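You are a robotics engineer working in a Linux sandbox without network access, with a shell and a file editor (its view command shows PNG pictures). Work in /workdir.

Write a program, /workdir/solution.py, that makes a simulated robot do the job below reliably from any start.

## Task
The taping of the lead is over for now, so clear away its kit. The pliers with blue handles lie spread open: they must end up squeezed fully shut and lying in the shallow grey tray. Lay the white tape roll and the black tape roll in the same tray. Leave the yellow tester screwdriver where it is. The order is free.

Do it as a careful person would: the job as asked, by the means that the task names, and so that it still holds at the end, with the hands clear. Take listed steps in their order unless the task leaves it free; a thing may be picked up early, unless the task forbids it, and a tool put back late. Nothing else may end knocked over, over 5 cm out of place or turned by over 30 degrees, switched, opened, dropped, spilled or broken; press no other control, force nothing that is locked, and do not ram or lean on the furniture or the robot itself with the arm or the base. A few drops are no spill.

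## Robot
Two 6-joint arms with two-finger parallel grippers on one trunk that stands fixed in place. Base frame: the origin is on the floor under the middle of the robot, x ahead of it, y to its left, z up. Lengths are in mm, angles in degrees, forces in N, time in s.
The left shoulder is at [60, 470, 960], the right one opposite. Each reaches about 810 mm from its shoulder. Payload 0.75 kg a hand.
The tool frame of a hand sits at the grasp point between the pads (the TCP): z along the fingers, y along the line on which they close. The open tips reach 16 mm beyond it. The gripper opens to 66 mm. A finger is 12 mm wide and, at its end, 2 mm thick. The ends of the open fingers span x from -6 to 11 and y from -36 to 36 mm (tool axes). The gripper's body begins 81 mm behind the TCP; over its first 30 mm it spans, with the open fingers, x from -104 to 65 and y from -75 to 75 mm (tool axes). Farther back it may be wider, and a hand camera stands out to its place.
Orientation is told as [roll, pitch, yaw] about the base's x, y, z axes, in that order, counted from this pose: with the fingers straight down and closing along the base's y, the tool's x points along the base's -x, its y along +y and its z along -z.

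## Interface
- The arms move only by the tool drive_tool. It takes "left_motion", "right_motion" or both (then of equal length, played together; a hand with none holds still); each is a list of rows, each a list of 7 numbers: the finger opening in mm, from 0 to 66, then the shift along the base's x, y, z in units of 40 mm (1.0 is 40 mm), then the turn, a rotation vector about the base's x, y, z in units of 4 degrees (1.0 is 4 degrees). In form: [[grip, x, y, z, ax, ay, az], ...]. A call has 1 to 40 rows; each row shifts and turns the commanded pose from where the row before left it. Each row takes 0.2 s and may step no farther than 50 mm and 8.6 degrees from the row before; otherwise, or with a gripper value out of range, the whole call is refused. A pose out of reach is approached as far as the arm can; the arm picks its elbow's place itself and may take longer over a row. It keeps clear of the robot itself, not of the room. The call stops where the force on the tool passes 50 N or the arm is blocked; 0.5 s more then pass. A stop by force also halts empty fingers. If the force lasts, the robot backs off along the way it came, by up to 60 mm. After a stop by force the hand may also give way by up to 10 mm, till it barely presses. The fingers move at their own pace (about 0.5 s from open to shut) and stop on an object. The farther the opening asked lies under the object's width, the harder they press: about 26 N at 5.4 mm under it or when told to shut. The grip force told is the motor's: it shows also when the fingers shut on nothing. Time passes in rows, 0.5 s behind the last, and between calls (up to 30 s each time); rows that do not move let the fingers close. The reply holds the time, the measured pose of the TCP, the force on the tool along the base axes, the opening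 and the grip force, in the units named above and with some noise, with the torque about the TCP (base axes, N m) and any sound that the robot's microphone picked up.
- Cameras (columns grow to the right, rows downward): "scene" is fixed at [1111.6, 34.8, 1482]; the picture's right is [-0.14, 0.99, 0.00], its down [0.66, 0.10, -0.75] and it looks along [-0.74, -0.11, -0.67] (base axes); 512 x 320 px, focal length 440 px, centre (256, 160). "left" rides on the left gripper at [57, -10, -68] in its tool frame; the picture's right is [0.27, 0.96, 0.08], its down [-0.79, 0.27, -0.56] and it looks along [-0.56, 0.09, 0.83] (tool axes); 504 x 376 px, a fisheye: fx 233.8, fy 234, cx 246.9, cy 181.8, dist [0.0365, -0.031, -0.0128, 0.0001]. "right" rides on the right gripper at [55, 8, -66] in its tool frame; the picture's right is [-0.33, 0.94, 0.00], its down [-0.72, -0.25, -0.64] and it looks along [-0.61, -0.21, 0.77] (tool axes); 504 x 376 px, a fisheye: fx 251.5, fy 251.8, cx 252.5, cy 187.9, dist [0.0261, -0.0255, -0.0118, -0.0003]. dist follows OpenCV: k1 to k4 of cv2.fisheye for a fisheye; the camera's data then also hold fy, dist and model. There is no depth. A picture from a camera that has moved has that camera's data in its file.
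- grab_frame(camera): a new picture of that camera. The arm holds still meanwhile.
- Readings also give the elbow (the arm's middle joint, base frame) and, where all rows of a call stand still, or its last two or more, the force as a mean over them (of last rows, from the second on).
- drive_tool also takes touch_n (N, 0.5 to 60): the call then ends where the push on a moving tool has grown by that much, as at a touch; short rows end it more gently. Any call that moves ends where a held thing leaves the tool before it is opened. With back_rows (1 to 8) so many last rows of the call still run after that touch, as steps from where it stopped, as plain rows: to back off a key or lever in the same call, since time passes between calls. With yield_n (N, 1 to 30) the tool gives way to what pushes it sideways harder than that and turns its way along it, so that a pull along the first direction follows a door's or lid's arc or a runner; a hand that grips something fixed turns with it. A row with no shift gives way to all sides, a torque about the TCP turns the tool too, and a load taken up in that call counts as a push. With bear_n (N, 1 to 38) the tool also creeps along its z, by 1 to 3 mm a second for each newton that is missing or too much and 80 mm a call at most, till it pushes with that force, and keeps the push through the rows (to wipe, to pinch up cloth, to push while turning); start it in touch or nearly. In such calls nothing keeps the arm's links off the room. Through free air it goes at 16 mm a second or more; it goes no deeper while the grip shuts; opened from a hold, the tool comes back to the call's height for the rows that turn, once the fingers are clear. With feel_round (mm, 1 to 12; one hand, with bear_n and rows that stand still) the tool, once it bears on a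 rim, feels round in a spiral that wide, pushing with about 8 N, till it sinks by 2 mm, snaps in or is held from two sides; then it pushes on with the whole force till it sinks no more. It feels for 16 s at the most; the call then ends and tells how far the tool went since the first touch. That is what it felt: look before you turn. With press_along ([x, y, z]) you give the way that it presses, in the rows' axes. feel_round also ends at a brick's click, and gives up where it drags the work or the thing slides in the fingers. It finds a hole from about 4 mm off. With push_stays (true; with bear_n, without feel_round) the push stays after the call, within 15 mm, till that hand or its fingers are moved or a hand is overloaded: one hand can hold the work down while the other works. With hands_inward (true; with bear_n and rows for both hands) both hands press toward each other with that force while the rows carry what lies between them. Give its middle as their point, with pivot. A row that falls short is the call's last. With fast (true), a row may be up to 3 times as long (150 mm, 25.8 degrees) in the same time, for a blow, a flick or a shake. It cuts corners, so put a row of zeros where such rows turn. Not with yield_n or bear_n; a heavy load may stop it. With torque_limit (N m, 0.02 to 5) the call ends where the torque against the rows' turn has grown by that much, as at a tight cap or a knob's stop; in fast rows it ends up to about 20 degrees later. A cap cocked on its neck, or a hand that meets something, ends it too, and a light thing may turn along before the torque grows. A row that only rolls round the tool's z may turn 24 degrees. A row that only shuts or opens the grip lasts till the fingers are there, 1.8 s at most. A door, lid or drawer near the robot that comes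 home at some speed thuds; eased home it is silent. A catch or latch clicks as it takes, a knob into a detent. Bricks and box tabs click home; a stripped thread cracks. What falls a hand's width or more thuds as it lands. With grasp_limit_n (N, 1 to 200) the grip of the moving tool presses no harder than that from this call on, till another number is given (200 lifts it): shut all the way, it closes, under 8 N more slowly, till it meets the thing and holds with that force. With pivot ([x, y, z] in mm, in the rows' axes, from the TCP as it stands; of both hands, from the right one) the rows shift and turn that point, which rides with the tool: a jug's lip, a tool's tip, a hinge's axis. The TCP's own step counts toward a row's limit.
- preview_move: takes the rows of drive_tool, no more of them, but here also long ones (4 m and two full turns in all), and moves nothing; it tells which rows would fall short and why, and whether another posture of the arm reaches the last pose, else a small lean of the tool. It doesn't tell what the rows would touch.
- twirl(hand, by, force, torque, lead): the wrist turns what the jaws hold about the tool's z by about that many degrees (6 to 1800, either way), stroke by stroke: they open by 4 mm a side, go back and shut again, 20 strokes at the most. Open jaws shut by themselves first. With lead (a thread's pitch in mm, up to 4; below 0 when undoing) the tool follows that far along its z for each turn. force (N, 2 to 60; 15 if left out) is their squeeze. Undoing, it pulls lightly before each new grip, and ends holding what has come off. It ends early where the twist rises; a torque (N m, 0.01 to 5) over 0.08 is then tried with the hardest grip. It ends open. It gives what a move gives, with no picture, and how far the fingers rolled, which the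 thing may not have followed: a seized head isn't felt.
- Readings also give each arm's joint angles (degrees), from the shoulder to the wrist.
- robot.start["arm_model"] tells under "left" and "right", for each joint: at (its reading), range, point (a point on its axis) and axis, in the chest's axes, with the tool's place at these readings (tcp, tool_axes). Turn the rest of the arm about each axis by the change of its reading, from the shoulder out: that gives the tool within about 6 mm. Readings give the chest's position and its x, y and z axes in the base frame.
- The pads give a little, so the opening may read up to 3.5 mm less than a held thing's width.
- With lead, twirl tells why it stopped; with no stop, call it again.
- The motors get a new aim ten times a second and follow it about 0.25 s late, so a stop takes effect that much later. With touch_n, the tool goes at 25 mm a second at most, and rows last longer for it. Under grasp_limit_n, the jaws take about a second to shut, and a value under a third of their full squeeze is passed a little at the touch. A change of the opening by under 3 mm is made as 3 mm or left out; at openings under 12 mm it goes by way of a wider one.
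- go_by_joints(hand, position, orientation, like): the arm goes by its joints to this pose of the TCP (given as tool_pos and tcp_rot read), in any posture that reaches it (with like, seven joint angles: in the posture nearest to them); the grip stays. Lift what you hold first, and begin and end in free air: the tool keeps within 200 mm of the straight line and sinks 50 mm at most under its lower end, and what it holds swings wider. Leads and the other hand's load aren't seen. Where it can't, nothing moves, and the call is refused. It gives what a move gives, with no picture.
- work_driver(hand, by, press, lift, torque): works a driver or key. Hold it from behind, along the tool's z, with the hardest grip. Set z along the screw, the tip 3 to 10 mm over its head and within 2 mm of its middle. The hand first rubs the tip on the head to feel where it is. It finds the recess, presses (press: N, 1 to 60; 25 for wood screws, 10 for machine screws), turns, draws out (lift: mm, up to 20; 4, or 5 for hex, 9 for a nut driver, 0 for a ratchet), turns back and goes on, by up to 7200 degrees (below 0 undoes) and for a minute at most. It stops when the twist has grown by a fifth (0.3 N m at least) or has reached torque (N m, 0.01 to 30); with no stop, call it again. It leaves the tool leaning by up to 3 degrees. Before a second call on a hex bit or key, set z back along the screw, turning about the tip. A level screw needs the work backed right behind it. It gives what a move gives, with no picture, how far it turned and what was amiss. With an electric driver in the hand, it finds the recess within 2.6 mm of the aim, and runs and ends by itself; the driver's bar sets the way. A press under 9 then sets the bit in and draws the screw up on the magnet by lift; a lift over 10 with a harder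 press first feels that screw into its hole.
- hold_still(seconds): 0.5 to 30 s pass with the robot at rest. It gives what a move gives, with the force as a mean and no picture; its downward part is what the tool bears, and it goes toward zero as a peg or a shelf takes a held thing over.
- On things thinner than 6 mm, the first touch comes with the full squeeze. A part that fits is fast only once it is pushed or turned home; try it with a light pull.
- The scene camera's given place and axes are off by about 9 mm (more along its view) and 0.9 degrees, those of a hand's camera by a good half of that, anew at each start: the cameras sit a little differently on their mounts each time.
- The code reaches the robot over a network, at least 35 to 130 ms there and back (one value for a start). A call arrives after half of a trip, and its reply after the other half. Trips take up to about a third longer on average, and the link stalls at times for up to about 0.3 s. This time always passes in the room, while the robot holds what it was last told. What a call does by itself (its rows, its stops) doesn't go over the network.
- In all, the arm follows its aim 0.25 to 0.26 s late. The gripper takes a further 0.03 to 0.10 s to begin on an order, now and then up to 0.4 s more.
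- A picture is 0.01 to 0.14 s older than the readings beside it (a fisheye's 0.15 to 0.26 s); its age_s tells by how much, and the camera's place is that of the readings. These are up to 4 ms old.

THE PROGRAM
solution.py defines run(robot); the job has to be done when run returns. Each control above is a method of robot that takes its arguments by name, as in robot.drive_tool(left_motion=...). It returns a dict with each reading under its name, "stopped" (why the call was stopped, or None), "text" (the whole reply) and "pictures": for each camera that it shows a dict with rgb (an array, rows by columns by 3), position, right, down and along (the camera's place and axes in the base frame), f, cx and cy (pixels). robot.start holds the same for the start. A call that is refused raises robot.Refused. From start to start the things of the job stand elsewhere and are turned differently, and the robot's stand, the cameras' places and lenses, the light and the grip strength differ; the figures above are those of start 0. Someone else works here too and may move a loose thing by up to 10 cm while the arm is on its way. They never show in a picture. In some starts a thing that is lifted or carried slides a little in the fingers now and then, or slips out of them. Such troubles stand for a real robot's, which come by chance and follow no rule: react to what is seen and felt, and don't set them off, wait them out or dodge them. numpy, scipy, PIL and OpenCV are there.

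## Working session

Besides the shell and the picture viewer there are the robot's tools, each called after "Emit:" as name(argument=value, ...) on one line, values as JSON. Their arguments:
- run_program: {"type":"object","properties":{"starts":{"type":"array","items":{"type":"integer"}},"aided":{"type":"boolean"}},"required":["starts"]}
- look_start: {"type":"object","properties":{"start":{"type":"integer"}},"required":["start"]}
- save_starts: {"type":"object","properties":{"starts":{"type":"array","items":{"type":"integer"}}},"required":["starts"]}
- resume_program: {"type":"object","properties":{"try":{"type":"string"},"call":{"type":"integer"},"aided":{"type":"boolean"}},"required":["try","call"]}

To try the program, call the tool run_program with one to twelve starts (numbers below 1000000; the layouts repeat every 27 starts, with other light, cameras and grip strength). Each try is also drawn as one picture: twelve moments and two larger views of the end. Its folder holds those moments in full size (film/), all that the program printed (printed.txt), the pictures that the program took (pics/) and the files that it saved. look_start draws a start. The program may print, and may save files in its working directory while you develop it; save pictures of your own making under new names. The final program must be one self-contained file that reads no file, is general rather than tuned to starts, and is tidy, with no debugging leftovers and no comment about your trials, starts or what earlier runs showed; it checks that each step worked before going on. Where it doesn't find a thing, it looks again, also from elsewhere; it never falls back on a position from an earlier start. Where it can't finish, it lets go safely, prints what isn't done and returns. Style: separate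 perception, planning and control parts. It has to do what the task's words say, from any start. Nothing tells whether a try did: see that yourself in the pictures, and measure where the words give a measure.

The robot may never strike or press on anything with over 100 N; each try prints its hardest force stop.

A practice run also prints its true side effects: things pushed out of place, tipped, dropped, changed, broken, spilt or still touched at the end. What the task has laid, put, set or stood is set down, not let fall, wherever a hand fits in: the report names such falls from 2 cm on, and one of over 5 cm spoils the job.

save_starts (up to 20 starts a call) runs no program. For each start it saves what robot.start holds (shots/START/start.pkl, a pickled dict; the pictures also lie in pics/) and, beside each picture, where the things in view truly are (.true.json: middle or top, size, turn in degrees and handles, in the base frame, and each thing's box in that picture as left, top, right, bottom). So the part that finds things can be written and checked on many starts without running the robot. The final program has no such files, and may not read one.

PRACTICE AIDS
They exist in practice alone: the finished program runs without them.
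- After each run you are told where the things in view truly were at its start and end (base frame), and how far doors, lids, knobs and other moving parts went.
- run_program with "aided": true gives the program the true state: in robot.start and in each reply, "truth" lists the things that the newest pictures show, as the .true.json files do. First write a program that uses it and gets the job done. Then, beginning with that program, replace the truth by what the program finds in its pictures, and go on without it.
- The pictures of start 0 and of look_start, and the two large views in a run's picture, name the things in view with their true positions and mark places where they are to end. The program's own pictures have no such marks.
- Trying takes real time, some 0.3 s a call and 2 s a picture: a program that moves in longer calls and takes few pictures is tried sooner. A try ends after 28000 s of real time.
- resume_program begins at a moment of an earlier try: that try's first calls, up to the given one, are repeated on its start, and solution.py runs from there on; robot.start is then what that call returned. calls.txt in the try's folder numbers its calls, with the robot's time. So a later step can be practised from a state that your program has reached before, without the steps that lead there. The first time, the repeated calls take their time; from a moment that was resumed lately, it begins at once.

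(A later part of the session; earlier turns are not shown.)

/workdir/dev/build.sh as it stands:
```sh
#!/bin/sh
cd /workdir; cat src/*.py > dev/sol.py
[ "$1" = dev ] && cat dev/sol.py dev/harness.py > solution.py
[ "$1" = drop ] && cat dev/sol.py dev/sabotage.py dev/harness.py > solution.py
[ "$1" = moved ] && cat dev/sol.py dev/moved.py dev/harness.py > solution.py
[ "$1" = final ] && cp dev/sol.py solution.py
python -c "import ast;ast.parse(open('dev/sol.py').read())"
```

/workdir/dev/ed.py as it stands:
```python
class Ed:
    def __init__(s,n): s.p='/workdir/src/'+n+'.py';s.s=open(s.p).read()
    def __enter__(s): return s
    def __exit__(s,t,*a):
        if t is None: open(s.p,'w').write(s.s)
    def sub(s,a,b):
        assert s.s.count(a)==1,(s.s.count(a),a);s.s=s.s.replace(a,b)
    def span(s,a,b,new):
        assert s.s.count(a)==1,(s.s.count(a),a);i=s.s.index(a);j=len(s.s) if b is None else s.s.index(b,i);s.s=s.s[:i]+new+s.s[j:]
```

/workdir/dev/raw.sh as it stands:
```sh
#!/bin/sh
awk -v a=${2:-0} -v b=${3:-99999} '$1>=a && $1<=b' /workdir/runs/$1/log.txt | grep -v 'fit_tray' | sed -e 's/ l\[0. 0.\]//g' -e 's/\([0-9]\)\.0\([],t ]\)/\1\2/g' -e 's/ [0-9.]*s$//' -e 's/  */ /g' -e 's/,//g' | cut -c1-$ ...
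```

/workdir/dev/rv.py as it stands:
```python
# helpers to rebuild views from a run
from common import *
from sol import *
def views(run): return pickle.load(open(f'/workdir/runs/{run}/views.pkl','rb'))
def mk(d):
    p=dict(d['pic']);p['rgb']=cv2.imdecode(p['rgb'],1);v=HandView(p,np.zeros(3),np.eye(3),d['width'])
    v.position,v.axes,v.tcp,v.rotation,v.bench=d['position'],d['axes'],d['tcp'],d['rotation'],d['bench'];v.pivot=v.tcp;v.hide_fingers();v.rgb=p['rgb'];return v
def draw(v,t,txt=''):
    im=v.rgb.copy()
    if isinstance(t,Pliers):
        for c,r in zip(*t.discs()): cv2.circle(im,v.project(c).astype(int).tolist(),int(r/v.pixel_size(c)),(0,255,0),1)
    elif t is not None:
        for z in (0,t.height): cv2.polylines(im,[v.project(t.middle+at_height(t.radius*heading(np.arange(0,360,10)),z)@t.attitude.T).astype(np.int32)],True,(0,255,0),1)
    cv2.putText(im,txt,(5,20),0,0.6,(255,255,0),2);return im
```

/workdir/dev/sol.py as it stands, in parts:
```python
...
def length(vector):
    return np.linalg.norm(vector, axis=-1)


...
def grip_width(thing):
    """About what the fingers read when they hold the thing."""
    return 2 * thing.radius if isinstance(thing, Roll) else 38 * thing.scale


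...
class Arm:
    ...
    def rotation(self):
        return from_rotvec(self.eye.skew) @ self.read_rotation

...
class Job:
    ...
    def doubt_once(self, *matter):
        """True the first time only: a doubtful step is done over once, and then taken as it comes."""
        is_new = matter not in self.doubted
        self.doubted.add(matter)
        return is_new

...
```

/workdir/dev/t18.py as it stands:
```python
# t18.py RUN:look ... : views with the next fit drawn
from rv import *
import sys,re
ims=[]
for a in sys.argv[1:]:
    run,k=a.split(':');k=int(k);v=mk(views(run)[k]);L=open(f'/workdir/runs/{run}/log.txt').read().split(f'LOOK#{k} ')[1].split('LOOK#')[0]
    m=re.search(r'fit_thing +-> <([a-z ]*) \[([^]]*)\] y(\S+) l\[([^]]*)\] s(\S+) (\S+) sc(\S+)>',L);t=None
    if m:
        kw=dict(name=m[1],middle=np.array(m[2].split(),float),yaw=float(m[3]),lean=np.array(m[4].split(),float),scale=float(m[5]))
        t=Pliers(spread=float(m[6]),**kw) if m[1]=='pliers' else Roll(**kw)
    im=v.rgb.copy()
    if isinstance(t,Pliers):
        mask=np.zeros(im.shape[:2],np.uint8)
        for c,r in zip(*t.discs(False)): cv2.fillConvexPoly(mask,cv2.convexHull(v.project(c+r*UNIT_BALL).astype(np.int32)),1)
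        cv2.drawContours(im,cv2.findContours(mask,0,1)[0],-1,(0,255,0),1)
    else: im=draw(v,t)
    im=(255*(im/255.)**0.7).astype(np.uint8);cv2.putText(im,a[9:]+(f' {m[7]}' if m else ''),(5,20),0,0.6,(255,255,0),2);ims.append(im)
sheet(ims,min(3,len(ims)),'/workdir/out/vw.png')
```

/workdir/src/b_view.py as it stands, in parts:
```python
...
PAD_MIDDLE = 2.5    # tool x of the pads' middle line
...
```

```bash
cd /workdir/dev && export OMP_NUM_THREADS=1 OPENBLAS_NUM_THREADS=1 && W=170 ./raw.sh 026_start43 55 150 | grep -v -E 'find_thing|grip_cost|SCENE|renew' | sed -e 's/ W\[.*//' ; python t18.py 026_start43:7 026_start43:8 026_start43:9 026_start43:12 026_start43:14 026_start43:16
```

```text
 55.1 . r 6 [311.1 -312.9 736.6] [0.4 23.4 -67.6] [-7 -3.1 7.2] 65.9 
 56 . r 2 [317.1 -312.3 737.1] [0.5 22.8 -67.1] [-9.1 -4.5 5.4] 65.9 
 57 . r 2 [317 -311.2 738.6] [0.4 23.2 -67.4] [8.2 4.3 -11.8] 65.9 
 57 LOOK#7 right [ 317. -311.2 738.6] bench 694.5~2.3 [1.4 1.4 2.8] 0.4s now25 pliers[296 -311 704]y-78t0
 57 fit_thing -> <pliers [ 307.7 -296.1 694.5] y295.3 s0.982 25.1 sc0.97>
 57 follow pliers [ 307. -287.8 694.7] -> <pliers [ 307.7 -296.1 694.5] y295.3 s0.982 25.1 sc1.09>
 58.3 . r 1 [315.5 -309.8 737.6] [0.9 23.7 -67.2] [3.8 0 4.5] 65.9 
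 59 . r 1 [312.7 -308.7 731.2] [0.4 23.3 -67.3] [5 -1.4 5.2] 65.9 
 59.8 . r 1 [310.8 -307.4 728] [0.3 23.3 -67.6] [4.8 -0.8 5.3] 65.9 
 60.6 . r 1 [308 -307.1 724] [-0.5 23.3 -68] [2.6 -1.3 6.1] 65.9 
 61.3 . r 1 [305.4 -304.9 719.8] [-0.6 23.5 -67.7] [-3.1 -2.5 7.4] 65.9 
 62.1 . r 1 [306.8 -303.7 716.9] [0.1 23.5 -67.5] [0.1 -1.5 6.2] 65.9 
 62.8 . r 1 [306 -302.4 714.4] [0.2 23.5 -67.5] [2.1 -1.6 6.4] 65.9 
 63.6 . r 1 [304.6 -301.3 711.5] [0.1 23.6 -67.6] [-0.9 -1.4 7.2] 65.9 
 64.5 . r 1 [305.2 -300.7 710.6] [0.5 23.6 -67.2] [-0.6 -3.4 14.7] 65.1 
 65.3 . r 1 [305.3 -300.7 710.5] [0.6 23.6 -67.1] [-0.3 -10.6 23.3] 65.5 
 66 . r 1 [305.6 -300.5 710.4] [0.7 23.6 -67.1] [3.5 -14.6 34.7] 65.9 
 66.8 . r 1 [305.4 -300.9 710.6] [0.6 23.6 -67.2] [1.9 -1.6 7.8] 65.9 
 66.8 lower right [ 309.2 -299.2 709.2] -> 1.4
 68.1 . r 3 [305 -300.6 710.7] [0.6 23.8 -67.3] [1.5 1 2.1] 45.9 
 68.1 LOOK#8 right [ 305. -300.6 710.7] bench 694.5~1.8 [1.5 1.3 3. ] 0.4s now-0 pliers[304 -301 705]y-63t1
 68.1 fit_thing -> <pliers [ 303.3 -289.1 694.5] y297.7 s0.972 0.3 sc0.96>
 68.1 grip pliers -> <pliers [ 303.3 -289.1 694.5] y297.7 s0.982 0 sc0.96>
 70.2 . r 5 [303.6 -301.8 740.5] [0.4 23.6 -67.4] [8.9 2.4 -16] 45.9 
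 71.3 . r 3 [305.7 -299.8 748.9] [0.5 24 -67.3] [1.7 -0.3 -12.3] 45.9 
 71.3 LOOK#9 right [ 305.7 -299.8 748.9] bench 694.2~2.5 [1.2 1.4 3.1] 0.4s now-0 pliers[304 -300 737]y-61t19
 71.3 fit_thing -> <pliers [ 303.9 -286.7 731. ] y-61.1 l[17.7 8.8] s0.982 0.6 sc0.97>
 79.4 . r 33 [336.1 -294.2 747.9] [-3.2 17.6 9.6] [-9.8 -6.9 1.7] 45.5 
 80.4 . r 2 [338 -292.7 749.8] [-5 16.6 8.8] [-0.3 -0.9 -12.4] 45.5 
 80.4 LOOK#10 right [ 338. -292.7 749.8] bench 693.2~2.5 [-1. 2.5 3.7] 0.4s now-0 pliers[344 -299 738]y15t13
 80.4 fit_thing -> <pliers [ 327.6 -293.5 727.4] y17.6 l[-7.9 10.7] s0.982 1.1 sc0.96>
 85.7 . r 19 [402.5 -215 747.2] [-6.1 9.9 50.7] [-11.9 -11.1 2.3] 45.9 
 85.7 LOOK#11 right [ 402.5 -215. 747.2] bench 694.8~2.3 [-2.9 1.5 4. ] 0.4s now-0 pliers[412 -218 736]y57t8
 85.7 fit_thing -> <pliers [ 397.6 -220.5 722.9] y59.9 l[-8.2 -2.2] s0.982 0.9 sc0.97>
 89.9 . r 13 [422.3 -131.9 747.6] [-6 4.8 76.6] [-11.8 -13.6 2.9] 45.9 
 90.8 . r 2 [426.3 -135.3 747] [-6.7 5 77.2] [12 14.1 -10.9] 45.9 
 91.8 . r 2 [424.6 -134.1 746.9] [-6.6 4.9 77.2] [9.6 8.1 -13.1] 45.9 
 91.8 LOOK#12 right [ 424.6 -134.1 746.9] bench 695.5~2.3 [-2.9 1.2 3.6] 0.3s now-0 pliers[433 -134 735]y83t5
 91.8 fit_thing -> <pliers [ 421.7 -140.1 726.1] y85.4 l[-2.9 -5.5] s0.982 0.3 sc0.98>
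 95.8 . r 13 [416.1 -42.2 750.8] [-6.6 0.6 104.5] [-12.9 -17.6 2.1] 45.9 
 95.8 LOOK#13 right [416.1 -42.2 750.8] bench 695.7~2.3 [-2.8 0.7 3. ] 0.4s now-0 pliers[421 -40 738]y110t5
 95.8 fit_thing -> <pliers [415.2 -49. 732.2] y111.4 l[ 3.2 -4.3] s0.982 -0.1 sc0.97>
 100.2 . r 14 [380.9 45.8 752.7] [-6.6 -3.9 132.3] [-16.4 -26.9 1.7] 45.9 
 100.2 LOOK#14 right [380.9 45.8 752.7] bench 695.7~5.1 [-2.8 0.7 3. ] 0.3s now-0 pliers[381 49 740]y138t9
 100.2 fit_thing -> <pliers [381.7 39.7 735.2] y138.1 l[7.3 1.6] s0.982 -0.3 sc0.90>
 101.8 . r 2 [379.8 43.5 749] [-6.4 -4.1 132.4] [18.1 29.9 -11.8] 45.9 
 103 . r 3 [380.4 45.3 755.6] [-7.2 -4.6 132.2] [18.1 30.2 -11.6] 45.9 
 103 carry -> <plan 17.4 right <hold [ 5.5 -4.5 21.1] [-3.4 -0.1 5.9]> py295 <pliers [381.1 41.8 698.7] y498.7 l[9.5 3. ] s0.978 0 sc1.10> to tray>
 103.7 . r 1 [383 48.4 759.5] [-8.1 -4.8 132.4] [-16.1 -23.3 1.3] 45.9 
 104.5 . r 1 [383.5 48.6 755.2] [-8.2 -5 132.5] [2.4 4.5 2] 45.9 
 105.3 . r 1 [381.2 45 744.9] [-7.2 -4.7 132.2] [-11.9 -18.4 1.9] 45.9 
 106.1 . r 1 [380.3 44 739.9] [-6.8 -4.6 132.1] [-15 -23.8 2.6] 45.9 
 107 . r 1 [380.8 44.5 737.9] [-6.8 -4.6 132.1] [-16.1 -25.1 1.9] 45.9 
 107.8 . r 1 [383.8 46.7 737.3] [-7.7 -4.6 131.9] [1 -0.1 1.9] 45.9 
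 108.5 . r 1 [383.3 46.2 733.5] [-7.6 -4.6 131.9] [-5.5 -6.9 1.8] 45.9 
 109.3 . r 1 [383.6 46.7 730.3] [-7.9 -4.6 131.9] [4 6.1 2.2] 45.9 
 110.6 . r 1 [382.6 45.6 726.2] [-7.5 -4.6 132.3] [1.2 3.7 3.9] 37 
 111.3 . r 1 [383.1 46.4 726.4] [-7.7 -4.7 132.3] [1.8 1.8 5.8] 36.6 
 112.1 . r 1 [383.6 47.1 726.8] [-7.9 -4.8 132.4] [-13.4 -20.8 8.2] 36.6 
 113.3 . r 1 [384.8 50.5 732.6] [-8.6 -5.2 132.4] [9.5 14.4 -1] 0 stopped in row 1 (right hand): the held thing left the tool; the commanded pose is now the measured one
 113.3 lower right [381.1 45.1 720.7] -> 11.9
 114.4 . r 3 [384.8 50.5 732.6] [-8.6 -5.2 132.4] [8.6 15.2 -1.4] 0 
 116.6 . r 8 [394.5 57.1 836.3] [-12.1 -4.9 131.9] [-1.7 -1.6 -8.4] 0 
 118 . r 4 [382.6 45.4 808.6] [-7.8 -4.8 131.8] [-6.3 -8.6 3.4] 0 
 119.1 . r 3 [383.4 49 812.4] [-8 -5.2 132.4] [-4.3 -4.9 1.7] 0 
 119.1 stow SETBACK slipped out of the fingers
 120.9 . r 6 [384.8 51.2 871.5] [-8.6 -5.5 132.3] [-1 -0.1 -8.2] 0 
 128 . r 33 [284.1 -501.4 1032.5] [1 -1.5 -12.2] [11.6 -1.3 2.6] 0 
 133.8 . l 26 [334.2 66.1 916.2] [1.1 4.3 -57.6] [-1.9 4.5 2.4] 65.9 
 133.8 LOOK#15 left [334.2 66.1 916.2] bench 700.9~5 [-2.3 -0.3 1.5] 0.3s now0.5 pliers[405 62 707]y129t0
 133.8 fit_thing -> <pliers [392.9 35.8 703.9] y139 s0.937 -7.2 sc0.33>
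 133.8 fit_propped 162.7 -> <pliers [383.4 54.5 703.7] y153.4 l[ 67.2 -34.7] s0.982 60.6 sc0.95>
 133.8 follow pliers [385. 47.7 710.5] -> <pliers [383.4 54.5 703.7] y153.4 l[ 67.2 -34.7] s0.982 60.6 sc0.95 PROP>
 137.8 . l 6 [391.7 98.6 869.4] [1.2 2.2 -50] [-6 5.9 1.8] 65.9 
 137.8 LOOK#16 left [391.7 98.6 869.4] bench 697.4~4.2 [-2.4 -0.6 1.7] 0.4s now0.5 pliers[405 62 707]y129t0
 137.8 fit_thing -> <pliers [400.6 38.2 700.4] y151.8 s0.992 44.4 sc0.54>
 137.8 fit_propped 162.7 -> <pliers [406.3 42.1 678.1] y162.6 l[ 60.1 -55.2] s0.982 45.9 sc0.88 PROP>
 137.8 follow pliers [383.4 54.5 703.7] -> <pliers [406.3 42.1 678.1] y162.6 l[ 60.1 -55.2] s0.982 45.9 sc0.88 PROP>
 137.8 locate pliers -> left
 137.8 plan_transfer left -> <plan inf left None py0 None to tray>
 137.8 plan_transfer right -> <plan inf right None py0 None to tray>
 137.8 choose_transfer SETBACK no arm can bring it to the tray
 137.8 stow SETBACK no arm can bring it to the tray
 143.8 . l 6 [354.5 54.3 922.3] [0.7 2.8 -56.3] [-4.4 7.5 -2] 65.9 
 143.8 LOOK#17 left [354.5 54.3 922.3] bench 696.8~5.1 [-2.4 -0.2 1.7] 0.5s now0.5 pliers[405 62 707]y129t0
 143.8 fit_thing -> <pliers [400.2 36.9 699.8] y155.5 s0.985 51.1 sc0.55>
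 143.8 fit_propped 162.8 -> <pliers [421.2 66.9 699.8] y155 l[ 111.6 -106.7] s0.982 25.3 sc0.84 PROP>
 143.8 fit_thing -> <pliers [410.9 50.7 699.8] y130 s0.994 -0.2 sc0.97>
 143.8 fit_propped 162.8 -> <pliers [409.8 51.9 701.2] y132 l[10.4 6.5] s0.982 -1.5 sc0.98>
 143.8 follow pliers [406.3 42.1 678.1] -> <pliers [409.8 51.9 701.2] y132 l[10.4 6.5] s0.982 -1.5 sc0.98 PROP>
 148.8 . l 7 [418.1 91.2 873.7] [1.5 1.4 -47.9] [2.7 -2.2 5.2] 65.9 
 148.8 LOOK#18 left [418.1 91.2 873.7] bench 696.5~4.3 [-2.3 -0.5 1.6] 0.5s now0.5 pliers[405 62 707]y129t0
 148.8 fit_thing -> <pliers [410. 50.6 699.5] y130 s1.046 -1.1 sc0.98>
 148.8 fit_propped 162.7 -> <pliers [409.8 50.6 700.2] y129.9 l[-0.1 0.5] s0.982 0.1 sc0.97 PROP>
 148.8 follow pliers [409.8 51.9 701.2] -> <pliers [410. 50.6 699.5] y130 s1.046 -1.1 sc0.98>
 148.8 locate pliers -> left
 148.8 stow pliers -> None
```

View /workdir/out/vw.png

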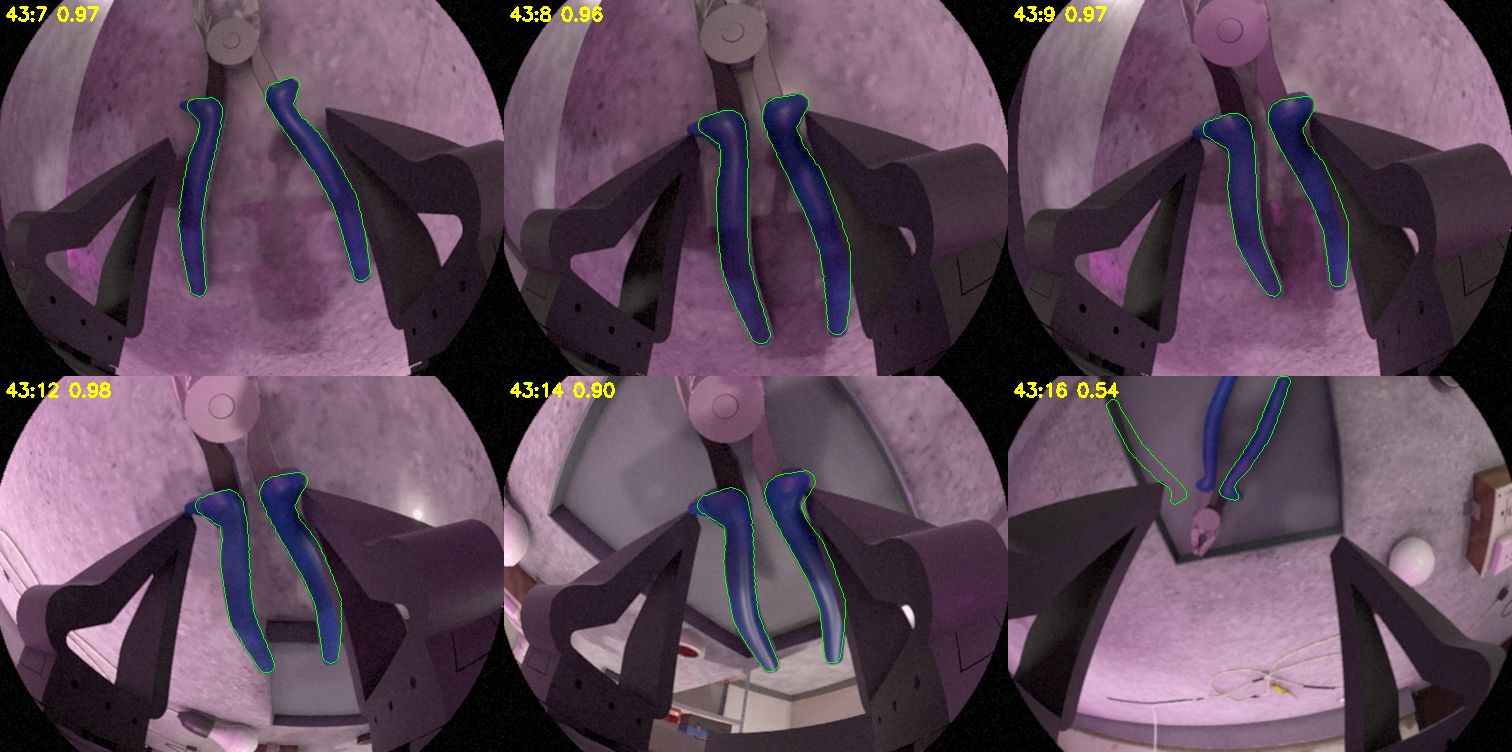

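```bash
cd /workdir/dev && cat > t36.py <<'EOF'
import glob,re,numpy as np
R={}
for f in sorted(glob.glob('/workdir/runs/0[12]*/log.txt')):
    w=None;cur=None;p=''
    for l in open(f):
        if '      .' in l:
            w=float(re.search(r'\] ([-\d.]+) ?[^\]]*$',l)[1])
        elif ' choose_transfer' in l and '->' in l:
            m=re.search(r'<hold \[[^]]*\] \[([^]]*)\]',l);p=m and m[1].split()[-1]
        elif re.search(r' grip +[a-z]',l) and '->' in l:
            m=re.search(r'<([a-z ]*) \[.* s([\d.]+) ',l);cur=[f.split('/')[-2][1:].replace('start',''),w-float(m[2])*(38 if m[1]=='pliers' else 49),p,0,''];R.setdefault(m[1],[]).append(cur);nm=m[1]
        elif 'LOOK#' in l and cur:
            m=re.search({'p':'pliers','w':'W','b':'B'}[nm[0]]+r'\[[^]]*\]y[-\d.]+t(\d+)',l)
            if m: cur[3]=max(cur[3],int(m[1]))
        elif ' lower' in l or 'SETBACK' in l: cur=None
        if 'left the tool' in l and cur: cur[4]='SLIP'
for n,r in R.items():
    r.sort(key=lambda x:x[1]);print(n,len(r),np.percentile([x[1] for x in r],[0,5,25,50,75,95,100]).round(1))
    print('  ',*[f'{x[0]}:{x[1]:.1f}/p{x[2]}/t{x[3]}{x[4]}' for x in r if abs(x[1])>3.5 or x[3]>5 or x[4]])
EOF
python t36.py
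```

```text
pliers 131 [-3.5 -0.5  0.9  1.4  2.1  4.6 11.9]
   15_15:-3.5/p-10./t14 12_23:-2.0/p25./t0SLIP 16_42:-1.4/p-10./t0SLIP 15_42:-1.3/p-10./t0SLIP 11_15:-0.5/p-10./t0SLIP 15_43:-0.0/p25./t15 25_27:0.4/p-10./t6 10_6:1.0/p/t8 11_9:1.0/p-25./t8 15_42:1.0/p-20./t0SLIP 11_8:1.1/p-30./t12 11_12:1.5/p-10./t6 22_55:1.5/p0./t7 19_43:1.6/p-15./t7 23_55:1.6/p0./t7 25_63:1.9/p-25./t8 13_33:2.2/p-20./t19 12_23:2.4/p-10./t7 19_35:3.6/p-35./t2 17_35:3.7/p-35./t0 11_13:3.7/p25./t2 22_54:3.8/p-30./t1 16_96:3.9/p-15./t1 22_54:4.2/p-30./t7 18_42:4.5/p-20./t1 15_42:4.5/p-30./t1SLIP 22_54:4.7/p-30./t6 13_27:4.9/p-20./t0SLIP 19_69:5.6/p-30./t3 20_35:5.7/p-20./t1 11_17:7.1/p15./t1 26_43:8.6/p25./t19SLIP 11_15:11.9/p-5./t6
white roll 115 [-2.5 -2.  -1.6 -1.4 -1.  -0.6  2.2]
   25_61:-1.6/p-20./t7 25_32:-1.4/p15./t180 13_27:2.2/p-5./t52
black roll 123 [-2.  -1.5 -1.  -0.7 -0.5 -0.1  2.2]
   26_50:-1.8/p-20./t6 26_47:0.1/p-25./t7 13_32:2.2/p0./t12
```

```bash
cd /workdir/dev && cat > e.py <<'EOF'
from ed import Ed
with Ed('d_things') as e:
    e.sub("    GRIP_LEVEL = 0.5            # share of its height at which leaning fingers cross that place\n","    GRIP_LEVELS = (0.5,)        # shares of its height at which leaning fingers must have reached that place\n")
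    e.sub("    GRIP_LEVEL = 0.9\n","    GRIP_LEVELS = (0.4, 0.9)\n")
    e.sub('''    @property
    def attitude(self):
''','''    @property
    def is_possible(self):
        return abs(self.scale - 1) < 0.22 and length(self.lean) < 60.0

    @property
    def attitude(self):
''')
    e.sub('''    @property
    def is_shut(self):
''','''    @property
    def is_possible(self):
        return super().is_possible and -8.0 < self.spread < 40.0

    @property
    def is_shut(self):
''')
    e.sub("return self.score > 0.7 and -5 < self.spread < 40","return self.score > 0.7")
    e.sub("return thing if abs(thing.scale - 1) < 0.22 else","return thing if thing.is_possible else")
with Ed('e_plan') as e:
    e.sub('''        depth = (thing.GRIP_LEVEL * thing.height - height - PAD_MIDDLE * rotation[2, 0]) / rotation[2, 2]
''','''        levels = np.multiply(thing.GRIP_LEVELS, thing.height) - height - PAD_MIDDLE * rotation[2, 0]
        depth = min(levels / rotation[2, 2], key=lambda along: along * rotation[0, 2])
''')
with Ed('g_job') as e:
    e.sub('''        if abs(arm.width - grip_width(thing)) > 12.0 or is_shallow and self.doubt_once(name, "grip"):
''','''        misfit = abs(arm.width - grip_width(thing))
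        if misfit > 12.0 or (is_shallow or misfit > 6.5) and self.doubt_once(name, "grip"):
''')
EOF
python e.py && ./build.sh dev; W=150 ./raw.sh 026_start47 178 290 | grep -v -E 'find_thing|grip_cost|renew|fit_thing' | sed -e 's/now.*W\[[^B]*//'
```

```text
 178.2 . r 1 [468.7 -211.6 746.6] [-0.3 -6.9 -39.2] [-1.5 -0.8 5.9] 44.1 
 179 . r 1 [469.7 -209.9 744.8] [0.2 -6.8 -38.7] [0.5 2.1 5] 44.1 
 179.8 . r 1 [468.8 -210.4 741.2] [0.1 -6.8 -38.9] [-3.9 -3 3.8] 44.1 
 180.6 . r 1 [467.7 -211.2 738.3] [-0.3 -6.7 -39] [-5.9 -3.4 4.5] 44.1 
 181.4 . r 1 [467 -211.9 735.5] [-0.4 -6.6 -39] [-4.5 -3.2 5.6] 44.1 
 182.2 . r 1 [468.9 -210.6 734.8] [0.2 -6.8 -39.1] [3.7 1.7 5.2] 44.1 
 183 . r 1 [469.6 -210.3 734.5] [0.5 -6.9 -39.1] [5.1 4.2 8.8] 44.1 
 183.8 . r 1 [470 -210.1 734.4] [0.6 -7 -39] [6.2 4.5 12] 44.1 
 184.6 . r 1 [470.2 -209.7 734.3] [0.7 -7 -39] [0.9 1.3 14.4] 44.1 
 185.3 . r 1 [470.3 -209.6 734.3] [0.7 -7.1 -39.1] [-1.4 -0.9 5.8] 44.1 
 185.3 lower right [ 471.5 -208.2 735.1] -> -0.8
 187.1 . r 3 [470.2 -209.6 734.4] [0.6 -7.1 -39.1] [7.1 5 0.2] 54 
 189.3 . r 8 [469 -210.5 771.9] [0.4 -7 -39.3] [13.6 9.3 -8.2] 54 
 191.3 . r 7 [473.1 -206.8 835.8] [1 -7.1 -39.2] [-0.8 -0.4 -9.9] 54 
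 195.7 . r 19 [424.9 -200.8 886.8] [-0.1 -1.4 37.7] [15.1 10.2 -4.2] 65.9 
 195.7 LOOK#25 right [ 424.9 -200.8 886.8] bench 713.6~4.2 [ 1.3 0.6 -1.5] 0.3s B[450 166 722]y-
 197.7 . r 5 [384.7 -161.8 880.4] [-1.4 0.9 45.2] [-10 -10.4 0.3] 65.9 
 197.7 LOOK#26 right [ 384.7 -161.8 880.4] bench 713.3~4.1 [ 1.1 0.8 -1.5] 0.4s B[450 166 722]y-
 197.7 follow pliers [ 412.9 -153.5 713.3] -> <pliers [ 391.7 -166.4 716.3] y24.4 s0.989 -0.4 sc1.10>
 197.7 follow white roll [ 412.9 -153.5 713.3] -> <white roll [ 469.3 -208.3 716.3] y0 s0.918 0 sc0.97>
 197.7 check_tray right -> None
 197.7 stow white roll -> None
 204.5 . r 22 [288.8 -508.8 1029.2] [-1.1 -2.4 -8.6] [13.6 -1.3 3.7] 65.9 
 210.4 . l 27 [502.2 81.4 924.5] [-1.5 -13.2 -40.5] [-20.5 17.8 -4.3] 65.9 
 210.4 LOOK#27 left [502.2 81.4 924.5] bench 713.3~15.3 [0. 0. 0.] 0.3s B[450 166 722]y-4t0 tray
 210.4 follow black roll [632.6 18.3 713.3] -> None
 213 . l 5 [540.1 124.9 939.2] [0.1 -14.7 -35.7] [10.9 -8.6 -1.3] 65.9 
 213 LOOK#28 left [540.1 124.9 939.2] bench 715.6~4.7 [-5.4 0.1 3.8] 0.3s B[450 166 722]y-4t0 tr
 213 follow black roll [632.6 18.3 713.3] -> None
 220.1 . l 26 [283 511.8 1027.5] [5.4 -2.4 5.9] [10.1 -0.4 1.5] 65.9 
 220.1 SCENE#7 [ 6.9 14.8 0. ] <tray [ 410.6 -149.8 715.6] y79.1 [187.6 225.4] sc0.81 n3>
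 225.9 . l 21 [395.7 157.7 932.1] [3.9 5.2 -45.9] [-12.6 13.6 -3.4] 65.9 
 225.9 LOOK#29 left [395.7 157.7 932.1] bench 717.9~5 [-4.9 0.3 4. ] 0.4s B[450 166 722]y-4t0 tr
 225.9 follow black roll [447.6 164.4 713.3] -> <black roll [452.9 172.3 717.9] y0 s0.922 0 sc0.78>
 229.4 . l 7 [452.6 215.5 888.4] [4.3 2.6 -37.3] [2.7 -2.8 6] 65.9 
 229.4 LOOK#30 left [452.6 215.5 888.4] bench 718.6~4.1 [-4.8 -0.5 4.5] 0.5s B[450 166 722]y-4t0
 229.4 follow black roll [452.9 172.3 717.9] -> <black roll [450.1 173.2 718.6] y0 s0.926 0 sc0.84>
 229.4 locate black roll -> left
 229.4 plan_transfer left -> <plan 5.4 left <hold [-1.8 0. 17.8] [ -0. 0. -25.]> py0 <black roll [ 365.7 -102.7 721.6] y-56.1 s0.926 0 sc0.84> to tray
 229.4 plan_transfer right -> <plan inf right None py0 None to tray>
 229.4 choose_transfer left black roll -> <plan 5.4 left <hold [-1.8 0. 17.8] [ -0. 0. -25.]> py0 <black roll [ 365.7 -102.7 721.6] y-56.1 s0.926 0 sc
 233.4 . l 11 [433.2 171.3 889.2] [5 -24.7 -7.7] [12.3 -12.5 -2.1] 65.9 
 235.4 . l 7 [432.3 173.2 819.4] [4.9 -24.6 -7.2] [1.5 -3.1 5.4] 65.9 
 235.4 LOOK#31 left [432.3 173.2 819.4] bench 716.6~2.4 [-6.1 1.3 4.6] 0.5s B[450 166 722]y-4t0 
 235.4 follow black roll [450.1 173.2 718.6] -> <black roll [455. 168.8 716.6] y0 s0.933 0 sc0.85>
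 238.5 . l 6 [436.6 172.4 761.5] [7.2 -25.2 -7.5] [-7.6 9.8 5.6] 65.9 
 239.5 . l 2 [438.6 169.4 763.3] [7.1 -25.9 -7.6] [-8.3 9 6.4] 65.9 
 239.5 LOOK#32 left [438.6 169.4 763.3] bench 717.0~1.4 [-6.1 1.4 5.1] 0.4s B[450 166 722]y-4t0 
 239.5 follow black roll [450.1 173.2 718.6] -> <black roll [456.5 167.7 717. ] y0 s0.931 0 sc0.92>
 240.9 . l 2 [439.5 166.3 763.7] [6.6 -26.1 -8.3] [-8.4 6.2 4.2] 65.9 
 242.1 . l 2 [441.5 166.6 765.7] [6.8 -26 -8.2] [-4.7 4.8 4.4] 65.9 
 242.1 LOOK#33 left [441.5 166.6 765.7] bench 717.1~1.4 [-6.2 1.6 5.4] 0.4s B[450 166 722]y-4t0 
 242.1 follow black roll [450.1 173.2 718.6] -> <black roll [456.9 167.7 717.1] y0 s0.932 0 sc0.92>
 243.4 . l 1 [443.1 167.9 762.9] [7.1 -25.9 -8.3] [-9.1 8.5 5.9] 65.9 
 244.2 . l 1 [443.8 166.7 758.7] [7 -25.9 -8.3] [-9.4 8.9 6.3] 65.9 
 245 . l 1 [446.2 167.4 755.1] [6.6 -26.1 -8.1] [-9.4 8.1 6.6] 65.9 
 245.7 . l 1 [447.7 167.3 752.4] [6.6 -26.1 -8.2] [-8.9 8 5.9] 65.9 
 246.5 . l 1 [449.7 165.8 748.3] [6.7 -26.2 -8.1] [-8.9 10.1 5.7] 65.9 
 247.3 . l 1 [450.7 167.5 744.6] [7.3 -26.3 -8.3] [-10 8.3 6.8] 65.9 
 248.1 . l 1 [452.8 167.2 742.1] [7.1 -26.2 -8.1] [-9.6 8.3 5.7] 65.9 
 248.9 . l 1 [453.2 167.6 739.4] [7 -26 -8.2] [-10.4 9.4 7.7] 65.9 
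 249.7 . l 1 [453.8 167.9 737.3] [7 -26 -8.3] [-9.9 8.5 6.4] 65.9 
 250.5 . l 1 [455.6 168.4 734.5] [7.1 -26 -8.3] [-8.9 8.3 6.9] 65.9 
 251.3 . l 1 [456.4 167.9 734.3] [7 -26.2 -8.4] [-13 11 11.1] 65.7 
 252.1 . l 1 [457.4 166.7 734.3] [6.9 -26.3 -8.4] [-15 11.7 14.5] 65.5 
 252.9 . l 1 [457.8 166.6 734.4] [6.9 -26.5 -8.4] [2.3 -1.5 2.9] 65.9 
 252.9 lower left [455.1 167.7 734.8] -> -0.4
 254.3 . l 3 [458 166.4 734.4] [6.8 -26.6 -8.5] [-2.3 2.5 2.7] 45.8 
 254.3 grip black roll -> <black roll [456.9 167.7 717.1] y0 s0.932 0 sc0.92>
 255.9 . l 5 [458.2 165.7 765.6] [6.5 -26.7 -8.4] [8 -8.6 -8.8] 45.8 
 257.1 . l 3 [458.4 165.8 771.8] [6.7 -26.7 -8.6] [8.9 -8.7 -9.6] 45.8 
 257.1 LOOK#34 left [458.4 165.8 771.8] bench 716.0~1.5 [-6.3 1.4 5.4] 0.4s B[451 164 760]y-4t0 
 257.1 SCENE#8 [ 6.9 14.8 0. ] <tray [ 411.7 -148.4 716. ] y78.9 [187.6 225.4] sc0.00 n3>
 260.6 . l 11 [445 75.5 768.1] [6.6 -23.6 -26.8] [-10.3 15.3 3.4] 45.8 
 261.5 . l 2 [446.8 72.4 770.6] [6.7 -24.2 -27.1] [-0.5 1.3 -6.5] 45.8 
 261.5 LOOK#35 left [446.8 72.4 770.6] bench 713.4~1.6 [-5.8 1.7 4.6] 0.4s B[442 70 756]y-24t7 t
 265.2 . l 11 [415.5 -17.5 768.7] [5.7 -22.2 -44.6] [-12.4 19.6 4.7] 45.8 
 265.2 LOOK#36 left [415.5 -17.5 768.7] bench 711.6~1.6 [-5.6 2.1 4. ] 0.5s B[413 -22 756]y-42t7
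 265.2 SCENE#9 [ 6.9 14.8 0. ] <tray [ 412.9 -148. 711.6] y79.1 [187.6 225.4] sc0.00 n2>
 268.8 . l 11 [367 -102.4 763] [5.3 -21.3 -62] [-12.5 26.1 5.1] 45.8 
 268.8 LOOK#37 left [ 367. -102.4 763. ] bench 710.3~1.5 [-5.5 2.4 3.9] 0.4s B[365 -108 752]y-59
 270.4 . l 2 [364.5 -101.4 764.6] [4.9 -22.1 -62.2] [15.4 -28.1 -8.5] 45.8 
 270.4 carry -> <plan 5.4 left <hold [ 1.1 -1.3 17.3] [ -0.1 -0.2 -25.5]> py0 <black roll [364.8 -98.7 713.3] y303.6 s0.926 0 sc0.84> to tray>
 271.1 . l 1 [365.3 -102.9 764.6] [5 -22.7 -62.3] [-1.7 3.1 2.9] 45.8 
 271.9 . l 1 [365.6 -102.4 762.9] [4.9 -22.6 -61.8] [-5.6 12.2 4.7] 45.8 
 272.8 . l 1 [364.9 -101 754] [5 -21.9 -62.1] [-11.1 22.2 4.5] 45.8 
 273.6 . l 1 [364.5 -100.8 751.4] [5 -21.8 -62.3] [-9.6 19.8 5.5] 45.8 
 274.4 . l 1 [364.8 -102.1 747.9] [4.9 -22.2 -62.3] [-4.5 8.8 4.6] 45.8 
 275.2 . l 1 [364.9 -103.2 746.9] [4.9 -22.6 -62.3] [-1 2.3 4.3] 45.8 
 276 . l 1 [364.7 -102.9 743.5] [4.8 -22.5 -62.3] [-0.5 2.5 4.3] 45.8 
 276.8 . l 1 [365.8 -101.7 738.8] [5.3 -22.6 -62.4] [3 -4 4.1] 45.8 
 277.6 . l 1 [366 -101.8 738.6] [5.3 -22.5 -62.4] [-8.2 18.2 7] 45.8 
 278.4 . l 1 [366 -101.8 738.6] [5.3 -22.5 -62.4] [-8.4 18.5 10.5] 45.8 
 279.2 . l 1 [365.9 -101.8 738.5] [5.3 -22.5 -62.4] [-1.3 0.6 2] 45.8 
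 279.2 lower left [ 364.4 -100.3 730.7] -> 7.8
 280.5 . l 3 [365.9 -101.8 738.5] [5.3 -22.5 -62.4] [-1 2.4 1.6] 55.6 
 282.5 . l 7 [365 -101.7 769.6] [5.1 -22.4 -62.4] [10.6 -22.8 -8.6] 55.6 
 284.5 . l 7 [366.6 -104.5 833.5] [5.1 -22.8 -62.4] [1.2 -5.4 -7.3] 55.6 
 286.3 . l 6 [331.9 -78 881.6] [5 -15.9 -68.5] [12 -25.9 -2.6] 65.7 
 286.3 LOOK#38 left [331.9 -78. 881.6] bench 710.3~3.5 [-5.5 2.4 3.9] 0.4s B[364 -107 725]y-59t0
 288.4 . l 5 [375.7 -50.6 880.5] [4.8 -16.2 -64.4] [14 -26.8 -1.2] 65.7 
 288.4 LOOK#39 left [375.7 -50.6 880.5] bench 710.5~3.7 [-5.4 2.4 4.1] 0.4s B[364 -107 725]y-59t
 288.4 follow pliers [ 418.6 -148.2 710.5] -> <pliers [ 392.4 -161.2 713.5] y24 s0.981 -0.5 sc1.08>
 288.4 follow white roll [ 418.6 -148.2 710.5] -> <white roll [ 470. -203.9 713.5] y0 s0.894 0 sc1.00>
 288.4 follow black roll [ 418.6 -148.2 710.5] -> <black roll [366.6 -99.9 713.5] y0 s0.966 0 sc0.85>
 288.4 check_tray left -> None
 288.4 stow black roll -> None
 288.4 work -> None
```

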